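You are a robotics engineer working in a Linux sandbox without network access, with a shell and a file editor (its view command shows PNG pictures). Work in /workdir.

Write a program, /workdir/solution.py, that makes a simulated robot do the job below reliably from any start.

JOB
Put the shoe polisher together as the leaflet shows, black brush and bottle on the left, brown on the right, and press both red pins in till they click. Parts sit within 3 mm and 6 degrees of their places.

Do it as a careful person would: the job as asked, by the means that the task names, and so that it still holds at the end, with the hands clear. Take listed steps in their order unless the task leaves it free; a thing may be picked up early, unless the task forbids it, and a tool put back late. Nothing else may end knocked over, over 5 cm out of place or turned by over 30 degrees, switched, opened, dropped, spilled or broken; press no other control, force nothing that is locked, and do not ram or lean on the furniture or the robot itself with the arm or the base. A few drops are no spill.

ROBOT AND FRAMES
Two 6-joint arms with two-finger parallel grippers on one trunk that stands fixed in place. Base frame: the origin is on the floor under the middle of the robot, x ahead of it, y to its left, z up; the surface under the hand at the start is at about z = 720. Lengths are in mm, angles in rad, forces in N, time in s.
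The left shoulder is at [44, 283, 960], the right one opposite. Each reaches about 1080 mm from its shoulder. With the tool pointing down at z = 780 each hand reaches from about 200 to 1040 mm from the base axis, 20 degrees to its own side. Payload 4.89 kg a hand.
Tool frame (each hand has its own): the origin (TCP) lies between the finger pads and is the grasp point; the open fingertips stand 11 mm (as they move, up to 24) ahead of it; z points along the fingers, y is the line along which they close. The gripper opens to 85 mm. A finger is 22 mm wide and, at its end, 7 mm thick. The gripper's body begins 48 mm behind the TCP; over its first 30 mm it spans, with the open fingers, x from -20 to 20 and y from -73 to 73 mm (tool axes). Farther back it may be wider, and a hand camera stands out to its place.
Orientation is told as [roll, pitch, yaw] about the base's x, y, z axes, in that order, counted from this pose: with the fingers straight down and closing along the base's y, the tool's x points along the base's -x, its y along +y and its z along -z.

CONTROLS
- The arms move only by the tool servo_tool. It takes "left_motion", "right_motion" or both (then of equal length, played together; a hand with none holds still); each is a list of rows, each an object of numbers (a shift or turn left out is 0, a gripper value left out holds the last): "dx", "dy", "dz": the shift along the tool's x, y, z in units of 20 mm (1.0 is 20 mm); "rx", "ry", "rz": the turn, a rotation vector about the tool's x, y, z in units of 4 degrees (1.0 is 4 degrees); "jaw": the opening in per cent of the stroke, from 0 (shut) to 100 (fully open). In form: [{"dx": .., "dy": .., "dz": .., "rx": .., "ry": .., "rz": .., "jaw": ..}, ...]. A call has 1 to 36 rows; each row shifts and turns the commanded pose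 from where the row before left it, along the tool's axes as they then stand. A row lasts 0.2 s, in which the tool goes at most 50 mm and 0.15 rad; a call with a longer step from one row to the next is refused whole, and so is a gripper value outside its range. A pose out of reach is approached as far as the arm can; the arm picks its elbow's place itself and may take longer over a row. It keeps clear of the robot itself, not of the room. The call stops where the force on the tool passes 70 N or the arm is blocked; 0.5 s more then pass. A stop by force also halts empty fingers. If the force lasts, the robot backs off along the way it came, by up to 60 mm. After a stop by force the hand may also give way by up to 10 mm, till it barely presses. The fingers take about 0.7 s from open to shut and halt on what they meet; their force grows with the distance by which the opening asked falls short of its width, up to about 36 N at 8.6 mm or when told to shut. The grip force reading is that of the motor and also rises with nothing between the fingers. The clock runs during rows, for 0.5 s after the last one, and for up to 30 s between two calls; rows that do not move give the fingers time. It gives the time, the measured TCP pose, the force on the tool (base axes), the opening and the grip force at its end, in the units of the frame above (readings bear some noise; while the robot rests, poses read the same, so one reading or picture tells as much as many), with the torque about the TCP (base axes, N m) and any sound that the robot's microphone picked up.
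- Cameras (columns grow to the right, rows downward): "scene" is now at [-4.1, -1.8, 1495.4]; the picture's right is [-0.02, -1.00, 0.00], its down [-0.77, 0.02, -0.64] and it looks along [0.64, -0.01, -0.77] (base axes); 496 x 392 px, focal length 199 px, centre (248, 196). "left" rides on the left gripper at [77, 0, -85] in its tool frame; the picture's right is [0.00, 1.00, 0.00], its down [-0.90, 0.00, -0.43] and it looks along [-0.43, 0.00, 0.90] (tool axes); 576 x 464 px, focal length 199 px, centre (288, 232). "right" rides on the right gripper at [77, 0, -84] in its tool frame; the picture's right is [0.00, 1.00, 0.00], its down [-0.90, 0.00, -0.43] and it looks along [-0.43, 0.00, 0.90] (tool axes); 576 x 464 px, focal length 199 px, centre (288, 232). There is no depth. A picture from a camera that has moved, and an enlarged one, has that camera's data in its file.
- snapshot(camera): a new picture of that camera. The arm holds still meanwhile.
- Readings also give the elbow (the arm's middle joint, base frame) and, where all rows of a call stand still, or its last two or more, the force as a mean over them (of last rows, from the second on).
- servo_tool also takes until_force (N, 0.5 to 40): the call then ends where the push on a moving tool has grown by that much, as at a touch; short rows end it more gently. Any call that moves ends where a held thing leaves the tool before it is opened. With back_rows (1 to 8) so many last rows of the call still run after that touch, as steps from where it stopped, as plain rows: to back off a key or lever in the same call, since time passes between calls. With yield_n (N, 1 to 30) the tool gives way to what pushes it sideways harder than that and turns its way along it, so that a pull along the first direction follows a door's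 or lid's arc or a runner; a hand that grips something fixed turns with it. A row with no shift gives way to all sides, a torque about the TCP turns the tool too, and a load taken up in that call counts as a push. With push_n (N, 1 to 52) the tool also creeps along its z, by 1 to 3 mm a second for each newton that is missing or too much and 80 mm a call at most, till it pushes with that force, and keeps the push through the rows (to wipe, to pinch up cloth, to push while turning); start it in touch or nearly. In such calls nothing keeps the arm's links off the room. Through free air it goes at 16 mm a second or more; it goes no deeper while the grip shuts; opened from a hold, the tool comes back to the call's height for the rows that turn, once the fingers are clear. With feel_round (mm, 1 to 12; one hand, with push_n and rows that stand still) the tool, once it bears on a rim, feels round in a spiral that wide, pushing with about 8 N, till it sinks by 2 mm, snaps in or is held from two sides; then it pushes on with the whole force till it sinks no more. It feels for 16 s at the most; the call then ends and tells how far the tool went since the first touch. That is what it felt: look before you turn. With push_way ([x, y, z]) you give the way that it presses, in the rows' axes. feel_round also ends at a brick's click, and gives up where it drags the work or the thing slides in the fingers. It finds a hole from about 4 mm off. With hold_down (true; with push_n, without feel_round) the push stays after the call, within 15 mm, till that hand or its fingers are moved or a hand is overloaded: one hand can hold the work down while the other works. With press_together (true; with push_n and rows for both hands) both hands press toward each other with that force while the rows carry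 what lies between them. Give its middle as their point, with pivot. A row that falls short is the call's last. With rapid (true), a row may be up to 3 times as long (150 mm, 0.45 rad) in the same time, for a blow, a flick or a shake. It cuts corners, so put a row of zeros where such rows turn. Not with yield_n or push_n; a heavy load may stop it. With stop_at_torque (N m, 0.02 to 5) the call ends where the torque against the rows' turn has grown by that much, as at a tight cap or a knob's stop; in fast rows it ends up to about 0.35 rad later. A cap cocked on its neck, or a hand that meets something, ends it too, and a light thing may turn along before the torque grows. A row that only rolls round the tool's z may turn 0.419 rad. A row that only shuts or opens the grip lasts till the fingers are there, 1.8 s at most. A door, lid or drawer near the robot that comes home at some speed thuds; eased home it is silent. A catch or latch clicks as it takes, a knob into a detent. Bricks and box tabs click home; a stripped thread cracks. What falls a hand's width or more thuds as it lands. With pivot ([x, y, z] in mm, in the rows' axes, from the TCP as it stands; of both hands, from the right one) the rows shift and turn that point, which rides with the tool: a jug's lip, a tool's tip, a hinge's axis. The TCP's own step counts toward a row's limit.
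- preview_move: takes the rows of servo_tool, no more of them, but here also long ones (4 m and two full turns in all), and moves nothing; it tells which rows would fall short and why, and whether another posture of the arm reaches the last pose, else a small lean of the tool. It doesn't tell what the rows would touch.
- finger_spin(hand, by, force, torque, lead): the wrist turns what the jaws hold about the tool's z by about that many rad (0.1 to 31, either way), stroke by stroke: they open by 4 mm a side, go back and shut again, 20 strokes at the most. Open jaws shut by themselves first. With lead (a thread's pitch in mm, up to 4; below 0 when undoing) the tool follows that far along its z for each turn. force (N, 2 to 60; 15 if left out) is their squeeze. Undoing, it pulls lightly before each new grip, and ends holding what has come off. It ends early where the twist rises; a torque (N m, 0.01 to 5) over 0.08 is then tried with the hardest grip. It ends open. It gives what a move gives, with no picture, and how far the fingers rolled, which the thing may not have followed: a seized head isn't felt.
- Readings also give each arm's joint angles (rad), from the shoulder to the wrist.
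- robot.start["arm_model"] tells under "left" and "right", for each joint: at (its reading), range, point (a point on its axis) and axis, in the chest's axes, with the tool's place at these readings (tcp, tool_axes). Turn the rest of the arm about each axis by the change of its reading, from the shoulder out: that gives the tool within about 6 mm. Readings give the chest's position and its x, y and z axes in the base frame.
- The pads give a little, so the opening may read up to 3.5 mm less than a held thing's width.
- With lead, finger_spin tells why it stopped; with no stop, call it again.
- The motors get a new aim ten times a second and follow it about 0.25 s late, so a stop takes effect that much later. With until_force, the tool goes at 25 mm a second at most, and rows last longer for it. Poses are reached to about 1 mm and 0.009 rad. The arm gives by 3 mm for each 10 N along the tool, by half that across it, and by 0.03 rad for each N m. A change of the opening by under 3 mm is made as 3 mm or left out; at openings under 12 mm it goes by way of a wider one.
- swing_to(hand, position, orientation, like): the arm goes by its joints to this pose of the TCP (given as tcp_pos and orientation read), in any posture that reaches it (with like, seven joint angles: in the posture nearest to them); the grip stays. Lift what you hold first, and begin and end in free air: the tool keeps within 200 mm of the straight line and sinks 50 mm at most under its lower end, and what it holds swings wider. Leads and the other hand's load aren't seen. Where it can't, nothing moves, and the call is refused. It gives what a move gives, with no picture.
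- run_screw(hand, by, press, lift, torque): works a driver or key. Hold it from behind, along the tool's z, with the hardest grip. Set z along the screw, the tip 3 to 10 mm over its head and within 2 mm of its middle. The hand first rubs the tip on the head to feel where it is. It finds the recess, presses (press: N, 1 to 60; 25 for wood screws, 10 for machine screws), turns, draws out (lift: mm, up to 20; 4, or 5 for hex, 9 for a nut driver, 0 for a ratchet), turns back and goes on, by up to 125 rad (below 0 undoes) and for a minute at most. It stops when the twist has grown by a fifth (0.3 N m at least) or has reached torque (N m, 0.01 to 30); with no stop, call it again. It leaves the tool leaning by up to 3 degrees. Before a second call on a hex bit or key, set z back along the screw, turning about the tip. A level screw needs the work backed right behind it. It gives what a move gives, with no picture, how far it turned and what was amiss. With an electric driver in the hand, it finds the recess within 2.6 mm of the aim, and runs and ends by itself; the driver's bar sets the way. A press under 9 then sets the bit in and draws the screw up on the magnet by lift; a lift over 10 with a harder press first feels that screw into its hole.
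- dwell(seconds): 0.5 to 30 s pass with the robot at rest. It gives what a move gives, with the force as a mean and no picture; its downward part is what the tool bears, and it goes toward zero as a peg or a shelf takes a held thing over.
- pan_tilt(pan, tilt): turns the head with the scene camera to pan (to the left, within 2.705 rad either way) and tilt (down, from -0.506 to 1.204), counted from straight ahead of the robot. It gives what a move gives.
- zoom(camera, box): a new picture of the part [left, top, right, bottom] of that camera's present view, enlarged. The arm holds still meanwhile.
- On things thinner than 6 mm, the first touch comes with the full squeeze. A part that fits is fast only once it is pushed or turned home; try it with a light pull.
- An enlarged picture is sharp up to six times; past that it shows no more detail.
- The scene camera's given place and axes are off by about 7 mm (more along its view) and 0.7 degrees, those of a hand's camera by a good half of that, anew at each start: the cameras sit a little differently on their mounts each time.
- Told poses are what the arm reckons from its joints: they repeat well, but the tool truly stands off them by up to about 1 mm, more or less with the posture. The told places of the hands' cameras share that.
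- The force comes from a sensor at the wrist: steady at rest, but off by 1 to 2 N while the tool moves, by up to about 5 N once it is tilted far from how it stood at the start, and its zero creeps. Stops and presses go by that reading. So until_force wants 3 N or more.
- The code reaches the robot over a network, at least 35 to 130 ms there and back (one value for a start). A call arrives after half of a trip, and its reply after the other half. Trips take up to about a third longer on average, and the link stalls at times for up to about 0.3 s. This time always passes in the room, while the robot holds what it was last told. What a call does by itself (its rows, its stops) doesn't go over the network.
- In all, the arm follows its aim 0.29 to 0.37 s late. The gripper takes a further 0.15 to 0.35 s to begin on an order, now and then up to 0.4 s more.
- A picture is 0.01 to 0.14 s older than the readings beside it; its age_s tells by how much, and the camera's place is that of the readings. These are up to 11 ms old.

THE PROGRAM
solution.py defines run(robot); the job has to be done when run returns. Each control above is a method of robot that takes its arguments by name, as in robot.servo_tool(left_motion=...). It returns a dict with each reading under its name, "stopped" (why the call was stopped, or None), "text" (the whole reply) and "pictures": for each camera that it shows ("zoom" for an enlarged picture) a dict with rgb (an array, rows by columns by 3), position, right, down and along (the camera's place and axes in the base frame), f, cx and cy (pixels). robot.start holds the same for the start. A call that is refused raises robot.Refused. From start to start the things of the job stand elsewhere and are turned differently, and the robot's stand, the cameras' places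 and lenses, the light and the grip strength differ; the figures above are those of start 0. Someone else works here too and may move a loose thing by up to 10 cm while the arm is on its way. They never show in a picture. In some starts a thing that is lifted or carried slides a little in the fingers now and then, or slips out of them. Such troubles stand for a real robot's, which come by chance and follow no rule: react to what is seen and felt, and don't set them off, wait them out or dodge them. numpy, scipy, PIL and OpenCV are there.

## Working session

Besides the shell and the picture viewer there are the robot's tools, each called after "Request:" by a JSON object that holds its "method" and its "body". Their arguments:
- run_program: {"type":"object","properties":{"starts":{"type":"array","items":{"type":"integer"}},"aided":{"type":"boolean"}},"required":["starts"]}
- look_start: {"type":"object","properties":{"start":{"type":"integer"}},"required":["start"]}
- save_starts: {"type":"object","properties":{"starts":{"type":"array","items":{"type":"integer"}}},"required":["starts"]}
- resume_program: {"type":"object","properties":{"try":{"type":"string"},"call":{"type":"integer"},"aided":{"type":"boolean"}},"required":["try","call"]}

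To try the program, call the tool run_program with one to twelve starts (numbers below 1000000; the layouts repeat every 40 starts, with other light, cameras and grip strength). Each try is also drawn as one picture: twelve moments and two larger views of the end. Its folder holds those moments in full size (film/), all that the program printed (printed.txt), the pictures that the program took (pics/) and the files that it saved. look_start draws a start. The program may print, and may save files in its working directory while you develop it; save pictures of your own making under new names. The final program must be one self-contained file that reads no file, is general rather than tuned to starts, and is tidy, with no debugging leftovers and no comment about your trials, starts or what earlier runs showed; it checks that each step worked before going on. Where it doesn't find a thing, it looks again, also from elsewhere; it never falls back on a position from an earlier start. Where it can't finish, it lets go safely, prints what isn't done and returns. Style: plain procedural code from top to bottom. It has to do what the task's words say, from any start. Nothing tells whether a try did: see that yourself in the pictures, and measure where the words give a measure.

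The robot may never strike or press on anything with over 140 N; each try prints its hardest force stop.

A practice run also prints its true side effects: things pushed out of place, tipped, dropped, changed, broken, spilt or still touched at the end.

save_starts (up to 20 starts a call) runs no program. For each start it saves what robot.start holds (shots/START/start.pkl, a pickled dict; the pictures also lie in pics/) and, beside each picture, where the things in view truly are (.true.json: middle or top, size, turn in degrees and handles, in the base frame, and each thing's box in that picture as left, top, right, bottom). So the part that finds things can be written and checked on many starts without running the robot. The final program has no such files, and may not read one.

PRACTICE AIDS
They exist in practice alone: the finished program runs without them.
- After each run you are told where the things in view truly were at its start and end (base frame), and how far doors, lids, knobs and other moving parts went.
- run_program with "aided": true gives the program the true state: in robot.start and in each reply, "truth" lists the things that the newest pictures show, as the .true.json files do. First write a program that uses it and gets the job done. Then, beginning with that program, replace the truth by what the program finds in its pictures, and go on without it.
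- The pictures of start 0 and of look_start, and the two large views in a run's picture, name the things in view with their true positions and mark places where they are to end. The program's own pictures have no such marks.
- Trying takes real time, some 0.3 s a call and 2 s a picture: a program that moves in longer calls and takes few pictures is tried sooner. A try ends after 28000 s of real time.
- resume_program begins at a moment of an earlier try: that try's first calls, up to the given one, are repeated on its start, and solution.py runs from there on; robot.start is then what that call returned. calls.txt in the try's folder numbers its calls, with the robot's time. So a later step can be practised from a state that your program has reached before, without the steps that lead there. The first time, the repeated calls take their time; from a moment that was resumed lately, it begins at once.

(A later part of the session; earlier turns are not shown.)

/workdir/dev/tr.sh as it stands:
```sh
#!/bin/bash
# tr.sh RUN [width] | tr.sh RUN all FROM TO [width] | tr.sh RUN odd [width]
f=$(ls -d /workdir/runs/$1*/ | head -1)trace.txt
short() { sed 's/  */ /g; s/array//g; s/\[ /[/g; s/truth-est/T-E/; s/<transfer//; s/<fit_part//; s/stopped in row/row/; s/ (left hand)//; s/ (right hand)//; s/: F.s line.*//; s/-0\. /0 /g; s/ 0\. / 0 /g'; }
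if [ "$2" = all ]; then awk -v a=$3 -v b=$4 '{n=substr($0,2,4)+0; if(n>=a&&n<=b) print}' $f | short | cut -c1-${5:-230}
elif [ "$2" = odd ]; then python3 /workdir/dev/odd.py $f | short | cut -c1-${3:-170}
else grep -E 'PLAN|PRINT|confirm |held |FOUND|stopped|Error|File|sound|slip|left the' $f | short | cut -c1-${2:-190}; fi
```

Request:
{"method": "run_program", "body": {"starts": [91,93,95,97,98,99,139,168], "aided": true}}

```text
start 91: the program ran to its end; ended at 1623 s after 791 calls; force stops 0; side effects: none; picture: runs/035_start91/film.png
truly, at the start (base frame, mm): metal flange middle [735.0, 370.0, 747.0], turned 0.0 degrees; black brush wheel middle [845.0, 415.0, 772.0], turned 0.0 degrees; yellow spacer middle [735.0, 470.0, 742.0], turned 180.0 degrees; felt buff middle [845.0, 482.0, 771.0], turned 2.0 degrees; metal flange middle [735.0, 420.0, 747.0], turned 0.0 degrees; green splash guard middle [913.0, 276.0, 731.0], turned 107.0 degrees; black cream bottle middle [591.0, 313.0, 766.0], turned -58.0 degrees; metal flange middle [735.0, -210.0, 747.0], turned 0.0 degrees; brown brush wheel middle [845.0, -255.0, 772.0], turned 0.0 degrees; yellow spacer middle [735.0, -310.0, 742.0], turned 180.0 degrees; felt buff middle [845.0, -322.0, 771.0], turned 2.0 degrees; metal flange middle [735.0, -261.0, 747.0], turned -1.0 degrees; green splash guard middle [770.0, -193.0, 741.0], turned 14.0 degrees; brown cream bottle middle [619.0, -234.0, 766.0], turned -175.0 degrees; red locking pin middle [677.0, 350.0, 736.0], turned 16.0 degrees; red locking pin middle [635.0, -357.0, 736.0], turned -86.0 degrees
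truly, at the end (base frame, mm): metal flange middle [750.0, 158.0, 795.0], turned 180.0 degrees; black brush wheel middle [750.0, 177.0, 795.0], turned 180.0 degrees; yellow spacer middle [750.0, 200.0, 795.0], turned 180.0 degrees; felt buff middle [750.0, 219.0, 795.0], turned 180.0 degrees; metal flange middle [750.0, 2.0, 795.0], turned 180.0 degrees; green splash guard middle [786.0, 196.0, 803.0], turned -90.0 degrees; black cream bottle middle [750.0, 109.0, 844.0], turned -53.0 degrees; metal flange middle [750.0, -74.0, 795.0], turned 180.0 degrees; brown brush wheel middle [750.0, -17.0, 795.0], turned 0.0 degrees; yellow spacer middle [750.0, -40.0, 795.0], turned 0.0 degrees; felt buff middle [750.0, -59.0, 795.0], turned 0.0 degrees; green splash guard middle [786.0, -36.0, 803.0], turned -90.0 degrees; brown cream bottle middle [751.0, 51.0, 844.0], turned 180.0 degrees; red locking pin middle [750.0, 246.0, 799.0], turned 67.0 degrees; red locking pin middle [750.0, -87.0, 799.0], turned -72.0 degrees

start 93: the program ran to its end; ended at 1315 s after 688 calls; force stops 0; side effects: none; picture: runs/035_start93/film.png
truly, at the start (base frame, mm): metal flange middle [585.0, 170.0, 747.0], turned 0.0 degrees; black brush wheel middle [695.0, 215.0, 772.0], turned 0.0 degrees; yellow spacer middle [585.0, 270.0, 742.0], turned 180.0 degrees; felt buff middle [695.0, 282.0, 771.0], turned 1.0 degrees; metal flange middle [585.0, 220.0, 747.0], turned 0.0 degrees; green splash guard middle [741.0, 73.0, 732.0], turned -83.0 degrees; black cream bottle middle [431.0, 115.0, 766.0], turned -147.0 degrees; metal flange middle [585.0, -410.0, 747.0], turned 0.0 degrees; brown brush wheel middle [695.0, -455.0, 772.0], turned 0.0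 degrees; yellow spacer middle [585.0, -510.0, 742.0], turned 180.0 degrees; felt buff middle [695.0, -522.0, 771.0], turned 1.0 degrees; metal flange middle [585.0, -460.0, 747.0], turned 0.0 degrees; green splash guard middle [719.0, -363.0, 789.0], turned -90.0 degrees; brown cream bottle middle [459.0, -274.0, 766.0], turned 4.0 degrees; red locking pin middle [469.0, 203.0, 736.0], turned 56.0 degrees; red locking pin middle [462.0, -466.0, 736.0], turned 38.0 degrees
truly, at the end (base frame, mm): metal flange middle [600.0, -42.0, 795.0], turned -180.0 degrees; black brush wheel middle [600.0, -23.0, 795.0], turned -180.0 degrees; yellow spacer middle [600.0, 0.0, 795.0], turned -180.0 degrees; felt buff middle [600.0, 19.0, 795.0], turned 180.0 degrees; metal flange middle [600.0, 34.0, 795.0], turned 0.0 degrees; green splash guard middle [461.0, 120.0, 736.0], turned -1.0 degrees; black cream bottle middle [600.0, -92.0, 844.0], turned -147.0 degrees; metal flange middle [600.0, -198.0, 795.0], turned 0.0 degrees; brown brush wheel middle [600.0, -217.0, 795.0], turned -180.0 degrees; yellow spacer middle [600.0, -240.0, 795.0], turned -180.0 degrees; felt buff middle [600.0, -259.0, 795.0], turned -180.0 degrees; metal flange middle [600.0, -274.0, 795.0], turned 180.0 degrees; green splash guard middle [719.0, -363.0, 789.0], turned -90.0 degrees; brown cream bottle middle [600.0, -149.0, 844.0], turned 1.0 degrees; red locking pin middle [600.0, 47.0, 799.0], turned 107.0 degrees; red locking pin middle [600.0, -286.0, 799.0], turned -105.0 degrees
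Not done: the brown bottle on the right is not fitted.
Not done: the guard on the left is not fitted.
Not done: the guard on the right is not fitted.

start 95: the program ran to its end; ended at 1335 s after 647 calls; force stops 0; side effects: none; picture: runs/035_start95/film.png
truly, at the start (base frame, mm): metal flange middle [685.0, 320.0, 747.0], turned 0.0 degrees; black brush wheel middle [795.0, 365.0, 772.0], turned 0.0 degrees; yellow spacer middle [685.0, 420.0, 742.0], turned 180.0 degrees; felt buff middle [795.0, 432.0, 771.0], turned 1.0 degrees; metal flange middle [685.0, 370.0, 747.0], turned 0.0 degrees; green splash guard middle [886.0, 94.0, 731.0], turned 151.0 degrees; black cream bottle middle [535.0, 261.0, 766.0], turned 87.0 degrees; metal flange middle [685.0, -260.0, 747.0], turned 0.0 degrees; brown brush wheel middle [795.0, -305.0, 772.0], turned 0.0 degrees; yellow spacer middle [685.0, -360.0, 742.0], turned 180.0 degrees; felt buff middle [795.0, -372.0, 771.0], turned 1.0 degrees; metal flange middle [685.0, -310.0, 747.0], turned 0.0 degrees; green splash guard middle [684.0, -161.0, 774.0], turned -178.0 degrees; brown cream bottle middle [557.0, -222.0, 766.0], turned -131.0 degrees; red locking pin middle [544.0, 304.0, 736.0], turned -65.0 degrees; red locking pin middle [649.0, -345.0, 736.0], turned -48.0 degrees
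truly, at the end (base frame, mm): metal flange middle [700.0, 108.0, 795.0], turned 0.0 degrees; black brush wheel middle [700.0, 127.0, 795.0], turned 180.0 degrees; yellow spacer middle [700.0, 150.0, 795.0], turned 180.0 degrees; felt buff middle [700.0, 169.0, 795.0], turned 0.0 degrees; metal flange middle [700.0, 184.0, 795.0], turned 0.0 degrees; green splash guard middle [736.0, 146.0, 803.0], turned -90.0 degrees; black cream bottle middle [700.0, 59.0, 844.0], turned 87.0 degrees; metal flange middle [700.0, -48.0, 795.0], turned 0.0 degrees; brown brush wheel middle [700.0, -67.0, 795.0], turned 180.0 degrees; yellow spacer middle [700.0, -90.0, 795.0], turned 180.0 degrees; felt buff middle [700.0, -109.0, 795.0], turned 180.0 degrees; metal flange middle [700.0, -124.0, 795.0], turned 180.0 degrees; green splash guard middle [736.0, -87.0, 803.0], turned -90.0 degrees; brown cream bottle middle [701.0, 1.0, 844.0], turned -124.0 degrees; red locking pin middle [700.0, 196.0, 799.0], turned 104.0 degrees; red locking pin middle [700.0, -137.0, 799.0], turned -74.0 degrees

start 97: the program ran to its end; ended at 1451 s after 707 calls; force stops 0; side effects: none; picture: runs/035_start97/film.png
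truly, at the start (base frame, mm): metal flange middle [635.0, 270.0, 747.0], turned 0.0 degrees; black brush wheel middle [745.0, 315.0, 772.0], turned 0.0 degrees; yellow spacer middle [635.0, 370.0, 742.0], turned 180.0 degrees; felt buff middle [745.0, 382.0, 771.0], turned 0.0 degrees; metal flange middle [635.0, 320.0, 747.0], turned 0.0 degrees; green splash guard middle [779.0, 164.0, 738.0], turned -114.0 degrees; black cream bottle middle [470.0, 321.0, 766.0], turned -86.0 degrees; metal flange middle [635.0, -310.0, 747.0], turned 0.0 degrees; brown brush wheel middle [745.0, -355.0, 772.0], turned 0.0 degrees; yellow spacer middle [635.0, -410.0, 742.0], turned 180.0 degrees; felt buff middle [745.0, -422.0, 771.0], turned 0.0 degrees; metal flange middle [635.0, -360.0, 747.0], turned 0.0 degrees; green splash guard middle [769.0, -263.0, 789.0], turned -90.0 degrees; brown cream bottle middle [528.0, -167.0, 766.0], turned 97.0 degrees; red locking pin middle [585.0, 393.0, 736.0], turned -61.0 degrees; red locking pin middle [511.0, -332.0, 736.0], turned -24.0 degrees
truly, at the end (base frame, mm): metal flange middle [650.0, 58.0, 795.0], turned 180.0 degrees; black brush wheel middle [650.0, 77.0, 795.0], turned 180.0 degrees; yellow spacer middle [650.0, 100.0, 795.0], turned 0.0 degrees; felt buff middle [650.0, 119.0, 795.0], turned 180.0 degrees; metal flange middle [650.0, 134.0, 795.0], turned 180.0 degrees; green splash guard middle [510.0, 220.0, 736.0], turned 0.0 degrees; black cream bottle middle [650.0, 9.0, 844.0], turned -90.0 degrees; metal flange middle [650.0, -98.0, 795.0], turned 180.0 degrees; brown brush wheel middle [650.0, -117.0, 795.0], turned 180.0 degrees; yellow spacer middle [650.0, -140.0, 795.0], turned 180.0 degrees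; felt buff middle [650.0, -159.0, 795.0], turned 180.0 degrees; metal flange middle [650.0, -174.0, 795.0], turned 180.0 degrees; green splash guard middle [769.0, -263.0, 789.0], turned -90.0 degrees; brown cream bottle middle [528.0, -167.0, 766.0], turned 97.0 degrees; red locking pin middle [650.0, 146.0, 799.0], turned 134.0 degrees; red locking pin middle [650.0, -187.0, 799.0], turned -106.0 degrees
Not done: the black bottle on the left is not fitted.
Not done: the brown bottle on the right is not fitted.
Not done: the guard on the left is not fitted.
Not done: the guard on the right is not fitted.

start 98: the program ran to its end; ended at 1486 s after 716 calls; force stops 0; side effects: none; picture: runs/035_start98/film.png
truly, at the start (base frame, mm): metal flange middle [635.0, 170.0, 747.0], turned 0.0 degrees; black brush wheel middle [745.0, 215.0, 772.0], turned 0.0 degrees; yellow spacer middle [635.0, 270.0, 742.0], turned 180.0 degrees; felt buff middle [745.0, 282.0, 771.0], turned 2.0 degrees; metal flange middle [635.0, 220.0, 747.0], turned 0.0 degrees; green splash guard middle [789.0, -88.0, 739.0], turned -127.0 degrees; black cream bottle middle [480.0, 63.0, 766.0], turned 156.0 degrees; metal flange middle [635.0, -410.0, 747.0], turned 0.0 degrees; brown brush wheel middle [745.0, -455.0, 772.0], turned 0.0 degrees; yellow spacer middle [635.0, -510.0, 742.0], turned 180.0 degrees; felt buff middle [745.0, -522.0, 771.0], turned 2.0 degrees; metal flange middle [635.0, -460.0, 747.0], turned 0.0 degrees; green splash guard middle [763.0, -359.0, 739.0], turned -175.0 degrees; brown cream bottle middle [527.0, -413.0, 766.0], turned 1.0 degrees; red locking pin middle [547.0, 252.0, 736.0], turned 98.0 degrees; red locking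 pin middle [587.0, -471.0, 736.0], turned 83.0 degrees
truly, at the end (base frame, mm): metal flange middle [650.0, -42.0, 795.0], turned 180.0 degrees; black brush wheel middle [650.0, -23.0, 795.0], turned 180.0 degrees; yellow spacer middle [650.0, 0.0, 795.0], turned 0.0 degrees; felt buff middle [650.0, 19.0, 795.0], turned 180.0 degrees; metal flange middle [650.0, 34.0, 795.0], turned 180.0 degrees; green splash guard middle [509.0, 119.0, 736.0], turned 180.0 degrees; black cream bottle middle [650.0, -91.0, 844.0], turned 156.0 degrees; metal flange middle [650.0, -198.0, 795.0], turned 180.0 degrees; brown brush wheel middle [650.0, -217.0, 795.0], turned 0.0 degrees; yellow spacer middle [650.0, -240.0, 795.0], turned 0.0 degrees; felt buff middle [650.0, -259.0, 795.0], turned 0.0 degrees; metal flange middle [650.0, -274.0, 795.0], turned 180.0 degrees; green splash guard middle [538.0, -509.0, 736.0], turned 90.0 degrees; brown cream bottle middle [510.0, -298.0, 766.0], turned 7.0 degrees; red locking pin middle [650.0, 46.0, 799.0], turned 134.0 degrees; red locking pin middle [650.0, -287.0, 799.0], turned -77.0 degrees
Not done: the black bottle on the left is not fitted.
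Not done: the brown bottle on the right is not fitted.
Not done: the guard on the left is not fitted.
Not done: the guard on the right is not fitted.

start 99: the program ran to its end; ended at 1937 s after 927 calls; force stops 0; side effects: none; picture: runs/035_start99/film.png
truly, at the start (base frame, mm): metal flange middle [785.0, 270.0, 747.0], turned 0.0 degrees; black brush wheel middle [895.0, 315.0, 772.0], turned 0.0 degrees; yellow spacer middle [785.0, 370.0, 742.0], turned 180.0 degrees; felt buff middle [895.0, 382.0, 771.0], turned 2.0 degrees; metal flange middle [785.0, 320.0, 747.0], turned 0.0 degrees; green splash guard middle [987.0, 66.0, 731.0], turned 107.0 degrees; black cream bottle middle [671.0, 186.0, 766.0], turned -163.0 degrees; metal flange middle [785.0, -310.0, 747.0], turned 0.0 degrees; brown brush wheel middle [895.0, -355.0, 772.0], turned 0.0 degrees; yellow spacer middle [785.0, -410.0, 742.0], turned 180.0 degrees; felt buff middle [895.0, -422.0, 771.0], turned 2.0 degrees; metal flange middle [785.0, -360.0, 747.0], turned 0.0 degrees; green splash guard middle [919.0, -263.0, 789.0], turned -90.0 degrees; brown cream bottle middle [663.0, -288.0, 766.0], turned -97.0 degrees; red locking pin middle [643.0, 250.0, 736.0], turned 90.0 degrees; red locking pin middle [669.0, -427.0, 736.0], turned -33.0 degrees
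truly, at the end (base frame, mm): metal flange middle [800.0, 58.0, 795.0], turned 0.0 degrees; black brush wheel middle [800.0, 77.0, 795.0], turned 0.0 degrees; yellow spacer middle [800.0, 100.0, 795.0], turned 0.0 degrees; felt buff middle [800.0, 119.0, 795.0], turned 0.0 degrees; metal flange middle [800.0, 134.0, 795.0], turned 0.0 degrees; green splash guard middle [987.0, 66.0, 731.0], turned 107.0 degrees; black cream bottle middle [800.0, 8.0, 844.0], turned -159.0 degrees; metal flange middle [800.0, -98.0, 795.0], turned 180.0 degrees; brown brush wheel middle [800.0, -117.0, 795.0], turned -180.0 degrees; yellow spacer middle [800.0, -140.0, 795.0], turned 0.0 degrees; felt buff middle [800.0, -159.0, 795.0], turned 180.0 degrees; metal flange middle [800.0, -174.0, 795.0], turned -180.0 degrees; green splash guard middle [919.0, -263.0, 789.0], turned -90.0 degrees; brown cream bottle middle [801.0, -49.0, 844.0], turned -99.0 degrees; red locking pin middle [800.0, 146.0, 799.0], turned 112.0 degrees; red locking pin middle [800.0, -187.0, 799.0], turned -107.0 degrees
Not done: the guard on the left is not fitted.
Not done: the guard on the right is not fitted.

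start 139: the program ran to its end; ended at 1855 s after 901 calls; force stops 0; side effects: none; picture: runs/035_start139/film.png
truly, at the start (base frame, mm): metal flange middle [785.0, 270.0, 747.0], turned 0.0 degrees; black brush wheel middle [895.0, 315.0, 772.0], turned 0.0 degrees; yellow spacer middle [785.0, 370.0, 742.0], turned 180.0 degrees; felt buff middle [895.0, 382.0, 771.0], turned 2.0 degrees; metal flange middle [785.0, 320.0, 747.0], turned 0.0 degrees; green splash guard middle [987.0, 66.0, 731.0], turned 107.0 degrees; black cream bottle middle [671.0, 186.0, 766.0], turned -163.0 degrees; metal flange middle [785.0, -310.0, 747.0], turned 0.0 degrees; brown brush wheel middle [895.0, -355.0, 772.0], turned 0.0 degrees; yellow spacer middle [785.0, -410.0, 742.0], turned 180.0 degrees; felt buff middle [895.0, -422.0, 771.0], turned 2.0 degrees; metal flange middle [785.0, -360.0, 747.0], turned 0.0 degrees; green splash guard middle [919.0, -263.0, 789.0], turned -90.0 degrees; brown cream bottle middle [663.0, -288.0, 766.0], turned -97.0 degrees; red locking pin middle [643.0, 250.0, 736.0], turned 90.0 degrees; red locking pin middle [669.0, -427.0, 736.0], turned -33.0 degrees
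truly, at the end (base frame, mm): metal flange middle [800.0, 58.0, 795.0], turned 0.0 degrees; black brush wheel middle [800.0, 77.0, 795.0], turned 180.0 degrees; yellow spacer middle [800.0, 100.0, 795.0], turned 180.0 degrees; felt buff middle [800.0, 119.0, 795.0], turned 180.0 degrees; metal flange middle [800.0, 134.0, 795.0], turned -180.0 degrees; green splash guard middle [987.0, 66.0, 731.0], turned 107.0 degrees; black cream bottle middle [801.0, 8.0, 844.0], turned -163.0 degrees; metal flange middle [800.0, -98.0, 795.0], turned 180.0 degrees; brown brush wheel middle [800.0, -117.0, 795.0], turned 180.0 degrees; yellow spacer middle [800.0, -140.0, 795.0], turned 180.0 degrees; felt buff middle [800.0, -159.0, 795.0], turned 180.0 degrees; metal flange middle [800.0, -174.0, 795.0], turned -180.0 degrees; green splash guard middle [919.0, -263.0, 789.0], turned -90.0 degrees; brown cream bottle middle [801.0, -49.0, 844.0], turned -103.0 degrees; red locking pin middle [800.0, 146.0, 799.0], turned 104.0 degrees; red locking pin middle [800.0, -187.0, 799.0], turned -104.0 degrees
Not done: the guard on the left is not fitted.
Not done: the guard on the right is not fitted.

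start 168: the program ran to its end; ended at 1408 s after 695 calls; force stops 0; side effects: none; picture: runs/035_start168/film.png
truly, at the start (base frame, mm): metal flange middle [685.0, 170.0, 747.0], turned 0.0 degrees; black brush wheel middle [795.0, 215.0, 772.0], turned 0.0 degrees; yellow spacer middle [686.0, 271.0, 742.0], turned 180.0 degrees; felt buff middle [795.0, 282.0, 771.0], turned -1.0 degrees; metal flange middle [685.0, 220.0, 747.0], turned 0.0 degrees; green splash guard middle [599.0, 257.0, 736.0], turned 117.0 degrees; black cream bottle middle [520.0, 13.0, 766.0], turned 133.0 degrees; metal flange middle [685.0, -410.0, 747.0], turned 0.0 degrees; brown brush wheel middle [795.0, -455.0, 772.0], turned 0.0 degrees; yellow spacer middle [685.0, -510.0, 742.0], turned 180.0 degrees; felt buff middle [795.0, -522.0, 771.0], turned -1.0 degrees; metal flange middle [685.0, -460.0, 747.0], turned 0.0 degrees; green splash guard middle [827.0, -371.0, 731.0], turned 85.0 degrees; brown cream bottle middle [559.0, -410.0, 766.0], turned 84.0 degrees; red locking pin middle [550.0, 172.0, 736.0], turned -135.0 degrees; red locking pin middle [599.0, -556.0, 736.0], turned 98.0 degrees
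truly, at the end (base frame, mm): metal flange middle [700.0, -42.0, 795.0], turned 0.0 degrees; black brush wheel middle [700.0, -23.0, 795.0], turned 180.0 degrees; yellow spacer middle [700.0, 0.0, 795.0], turned 180.0 degrees; felt buff middle [700.0, 19.0, 795.0], turned 180.0 degrees; metal flange middle [700.0, 34.0, 795.0], turned 180.0 degrees; green splash guard middle [561.0, -91.0, 736.0], turned 0.0 degrees; black cream bottle middle [700.0, -91.0, 844.0], turned 139.0 degrees; metal flange middle [700.0, -198.0, 795.0], turned 0.0 degrees; brown brush wheel middle [700.0, -217.0, 795.0], turned 0.0 degrees; yellow spacer middle [700.0, -240.0, 795.0], turned 180.0 degrees; felt buff middle [700.0, -259.0, 795.0], turned 0.0 degrees; metal flange middle [700.0, -274.0, 795.0], turned 0.0 degrees; green splash guard middle [561.0, -300.0, 736.0], turned 0.0 degrees; brown cream bottle middle [559.0, -410.0, 766.0], turned 84.0 degrees; red locking pin middle [700.0, 46.0, 799.0], turned 150.0 degrees; red locking pin middle [700.0, -287.0, 799.0], turned -44.0 degrees
Not done: the black bottle on the left is not fitted.
Not done: the brown bottle on the right is not fitted.
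Not done: the guard on the left is not fitted.
Not done: the guard on the right is not fitted.
```

```bash
cd /workdir && ls && wc -l src/*.py && ls runs | tail -20 && cat dev/brief.sh && dev/brief.sh 035 8
```

```text
build.sh
dev
mont.py
pics
runs
shots
solution.py
src
start0
v
    91 src/10_base.py
   274 src/15_shapes.py
   116 src/20_motion.py
   195 src/30_fit.py
   206 src/35_search.py
   345 src/40_table.py
   276 src/50_plan.py
   635 src/60_job.py
  2138 total
030_start86
030_start87
030_start88
030_start89
031_start90
031_start91
031_start92
031_start93
031_start94
031_start95
031_start96
031_start97
035_start139
035_start168
035_start91
035_start93
035_start95
035_start97
035_start98
035_start99
#!/bin/bash
# brief.sh RUNPREFIX : only the notable lines
for d in /workdir/runs/$1*/; do n=$(basename $d); echo "== $n"; /workdir/dev/tr.sh $n odd 150 | grep -v -e calib -e ' PLAN ' -e memory -e 'held ' -e ' True mark' | head -${2:-14}; done
== 035_start139
[58 102.4] FOUND 42.9s missing {'stand': 1}
[343 727.0] l bring_home<carry_out 2 rows push_=6 feel_=2.5 p [-8.2 184.6 101.2] miss [-0.5 0.3 -8.1] F [-0.2, -2.1, 1.4] gap 13.6 the left tool went 
[402 848.8] confirm black bottle [144, 145] False mark 0.38 [-128.9 205.9 37.7] moved [0. 0 0.] axis [0 0 100.] (T-E [-0.1 0.1 -0.7] tilt 0)
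[402 848.8] NOTE forget None ['black bottle'] approach<carry_out
[406 853.9] NOTE search 0
[416 872.1] FOUND 0.8s missing {}
[458 952.4] confirm brown bottle [171, 172] False mark 0.27 [-136.7 -268.2 37.6] moved [0. 0 0.] axis [0 1. 100.] (T-E [-0.3 0.2 -0.6] tilt 0)
[458 952.4] NOTE forget None ['brown bottle'] approach<carry_out
== 035_start168
[58 99.5] FOUND 53.8s missing {'stand': 1}
[251 518.4] confirm buff [93, 94] False mark 0.34 [94.8 401.9 42.2] moved [0. 0 0.] axis [0. -100. -1.] (T-E [-0.3 -0.4 -0.2] tilt 90)
[251 518.4] NOTE forget None ['buff'] approach<carry_out
[255 523.3] NOTE search 0
[265 544.5] FOUND 1.6s missing {}
[435 890.6] r bring_home<carry_out 2 rows push_=6 feel_=2.5 p [10.1 -185.5 93.2] miss [0.1 -0.3 -7.8] F [0.9, -1.8, 0.2] gap 13.5 the right tool went 
[482 981.9] confirm black bottle [173, 174] False mark 0.22 [0.4 28.6 115.8] moved [0. 0 0.] axis [0 -1. 100.] (T-E [-0.9 -0.1 -0.8] tilt 0)
[484 988.8] confirm black bottle [173, 174, 175] False mark 0.20 [0.4 28.6 115.8] moved [0. 0 0.] axis [0 -1. 100.] (T-E [-0.9 -0.1 -0.8] tilt 0)
== 035_start91
[58 101.3] FOUND 40.0s missing {}
[68 149.1] r take<carry_out 4 rows until=6 p [4.6 -210.6 27.8] miss [0.1 0.3 5.1] F [0.7, 0.3, 1.8] gap 68.5 row 4
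[69 150.2] NOTE look again guard [19.4 -273.1 11.8] 0.00 transfer<carry_out<clear_a_guard
[323 676.2] confirm flange [123, 124] False mark 0.11 [-15.2 -293.4 17.6] moved [0. 0 0.] axis [-15. -98. 10.] (T-E [0.2 3.4 0.4] tilt 90)
[323 676.2] NOTE forget None ['flange'] approach<carry_out
[327 681.5] NOTE search 0
[338 705.4] FOUND 5.6s missing {}
[417 894.2] l bring_home<carry_out 2 rows push_=6 feel_=2.5 p [11.1 186.3 92.5] miss [0.4 0 -8.4] F [-1.0, 0.8, -0.3] gap 14.1 the left tool went sinc
== 035_start93
[57 96.5] FOUND 39.5s missing {'stand': 1}
[345 692.9] l bring_home<carry_out 2 rows push_=6 feel_=2.5 p [1. 191. 88.3] miss [0.7 0.5 -8.2] F [-4.1, 1.3, -0.1] gap 13.5 the left tool went since
[450 897.3] confirm black bottle [157, 158] False mark 0.16 [-0.1 28.5 116. ] moved [0. 0 0.] axis [0. 0 100.] (T-E [0.1 -0.5 -1. ] tilt 0)
[483 964.3] confirm brown bottle [169, 170] False mark 0.23 [-0.5 -28.8 115.7] moved [0. 0 0.] axis [0 0 100.] (T-E [0.5 -0.2 -0.7] tilt 0)
[486 974.2] confirm brown bottle [169, 170, 171] False mark 0.19 [-0.5 -28.8 115.7] moved [0. 0 0.] axis [0 0 100.] (T-E [0.5 -0.2 -0.7] tilt 0)
[486 974.2] NOTE forget None ['brown bottle'] secure<carry_out<assemble
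[486 974.2] NOTE secure False ['brown bottle'] carry_out<assemble<_run_code
[490 979.9] NOTE search 0
== 035_start95
[59 102.4] FOUND 38.2s missing {'stand': 1}
[306 624.7] confirm flange [111, 112] False mark 0.00 [-15. 340.2 18.3] moved [0. 0 0.] axis [1. 100. 1.] (T-E [0. -0.2 -0.3] tilt 90)
[306 624.7] NOTE forget None ['flange'] approach<carry_out
[310 629.2] NOTE search 0
[321 652.0] FOUND 0.6s missing {}
[398 826.6] r bring_home<carry_out 2 rows push_=6 feel_=2.5 p [10.4 -185.4 94.5] miss [0.3 -0.5 -8.5] F [-0.6, 0.2, 1.7] gap 13.7 the right tool went 
[458 951.5] l bring_home<carry_out 2 rows push_=6 feel_=2.5 p [-8.9 185.2 97.1] miss [0.4 0.1 -8.2] F [-0.6, -2.4, 0.3] gap 13.7 the left tool went si
[573 1181.4] confirm guard [207, 208] False mark 0.00 [186.4 63.5 2.1] moved [0. 0 0.] axis [45. 82. 36.] (T-E [-0.4 0.5 -0.1] tilt 69)
== 035_start97
[58 102.8] FOUND 46.4s missing {'stand': 1}
[225 473.6] confirm buff [86, 87] False mark 0.31 [94.9 402. 42.1] moved [0. 0 0.] axis [0. -100. -1.] (T-E [0.1 0 -0.1] tilt 90)
[225 473.6] NOTE forget None ['buff'] approach<carry_out
[229 478.1] NOTE search 0
[240 501.5] FOUND 3.3s missing {}
[406 857.1] l bring_home<carry_out 2 rows push_=6 feel_=2.5 p [-9.8 186. 94.6] miss [-0.1 -0.1 -8.3] F [-3.7, 1.3, 2.7] gap 13.7 the left tool went si
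[436 912.7] l take<carry_out 8 rows until=6 p [-180.7 340.4 83.7] miss [-0.4 -0.3 26.7] F [-0.4, -0.3, 1.2] gap 19.6 row 3
[438 916.1] NOTE look again black bottle [-180.3 340.8 37.3] 0.00 transfer<carry_out<assemble
== 035_start98
[58 103.2] FOUND 46.8s missing {'stand': 1}
[178 369.6] confirm spacer [68, 69] False mark 0.23 [-14.7 390.4 12.5] moved [0. 0 0.] axis [0. -100. -4.] (T-E [-0.3 -0.4 0.5] tilt 90)
[178 369.6] NOTE forget None ['spacer'] approach<carry_out
[182 374.6] NOTE search 0
[192 392.7] FOUND 0.6s missing {}
[336 696.0] confirm flange [129, 130] False mark 0.10 [-15.1 340.7 17.9] moved [0. 0 0.] axis [1. 100. 3.] (T-E [0.1 -0.7 0.1] tilt 90)
[336 696.0] NOTE forget None ['flange'] approach<carry_out
[340 700.9] NOTE search 0
== 035_start99
[55 98.9] FOUND 42.6s missing {'stand': 1}
[226 472.9] confirm buff [84, 85] False mark 0.07 [94.7 401.6 42.2] moved [0. 0 0.] axis [0 100. 1.] (T-E [0.3 0.4 -0.2] tilt 90)
[226 472.9] NOTE forget None ['buff'] approach<carry_out
[230 477.8] NOTE search 0
[240 495.9] FOUND 5.6s missing {'buff': 1}
[243 495.9] NOTE search 1
[268 548.0] FOUND 0.9s missing {}
[454 940.9] confirm black bottle [174, 175] False mark 0.37 [-129. 206. 37.8] moved [0. 0 0.] axis [0 0 100.] (T-E [0. 0 -0.8] tilt 0)
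```

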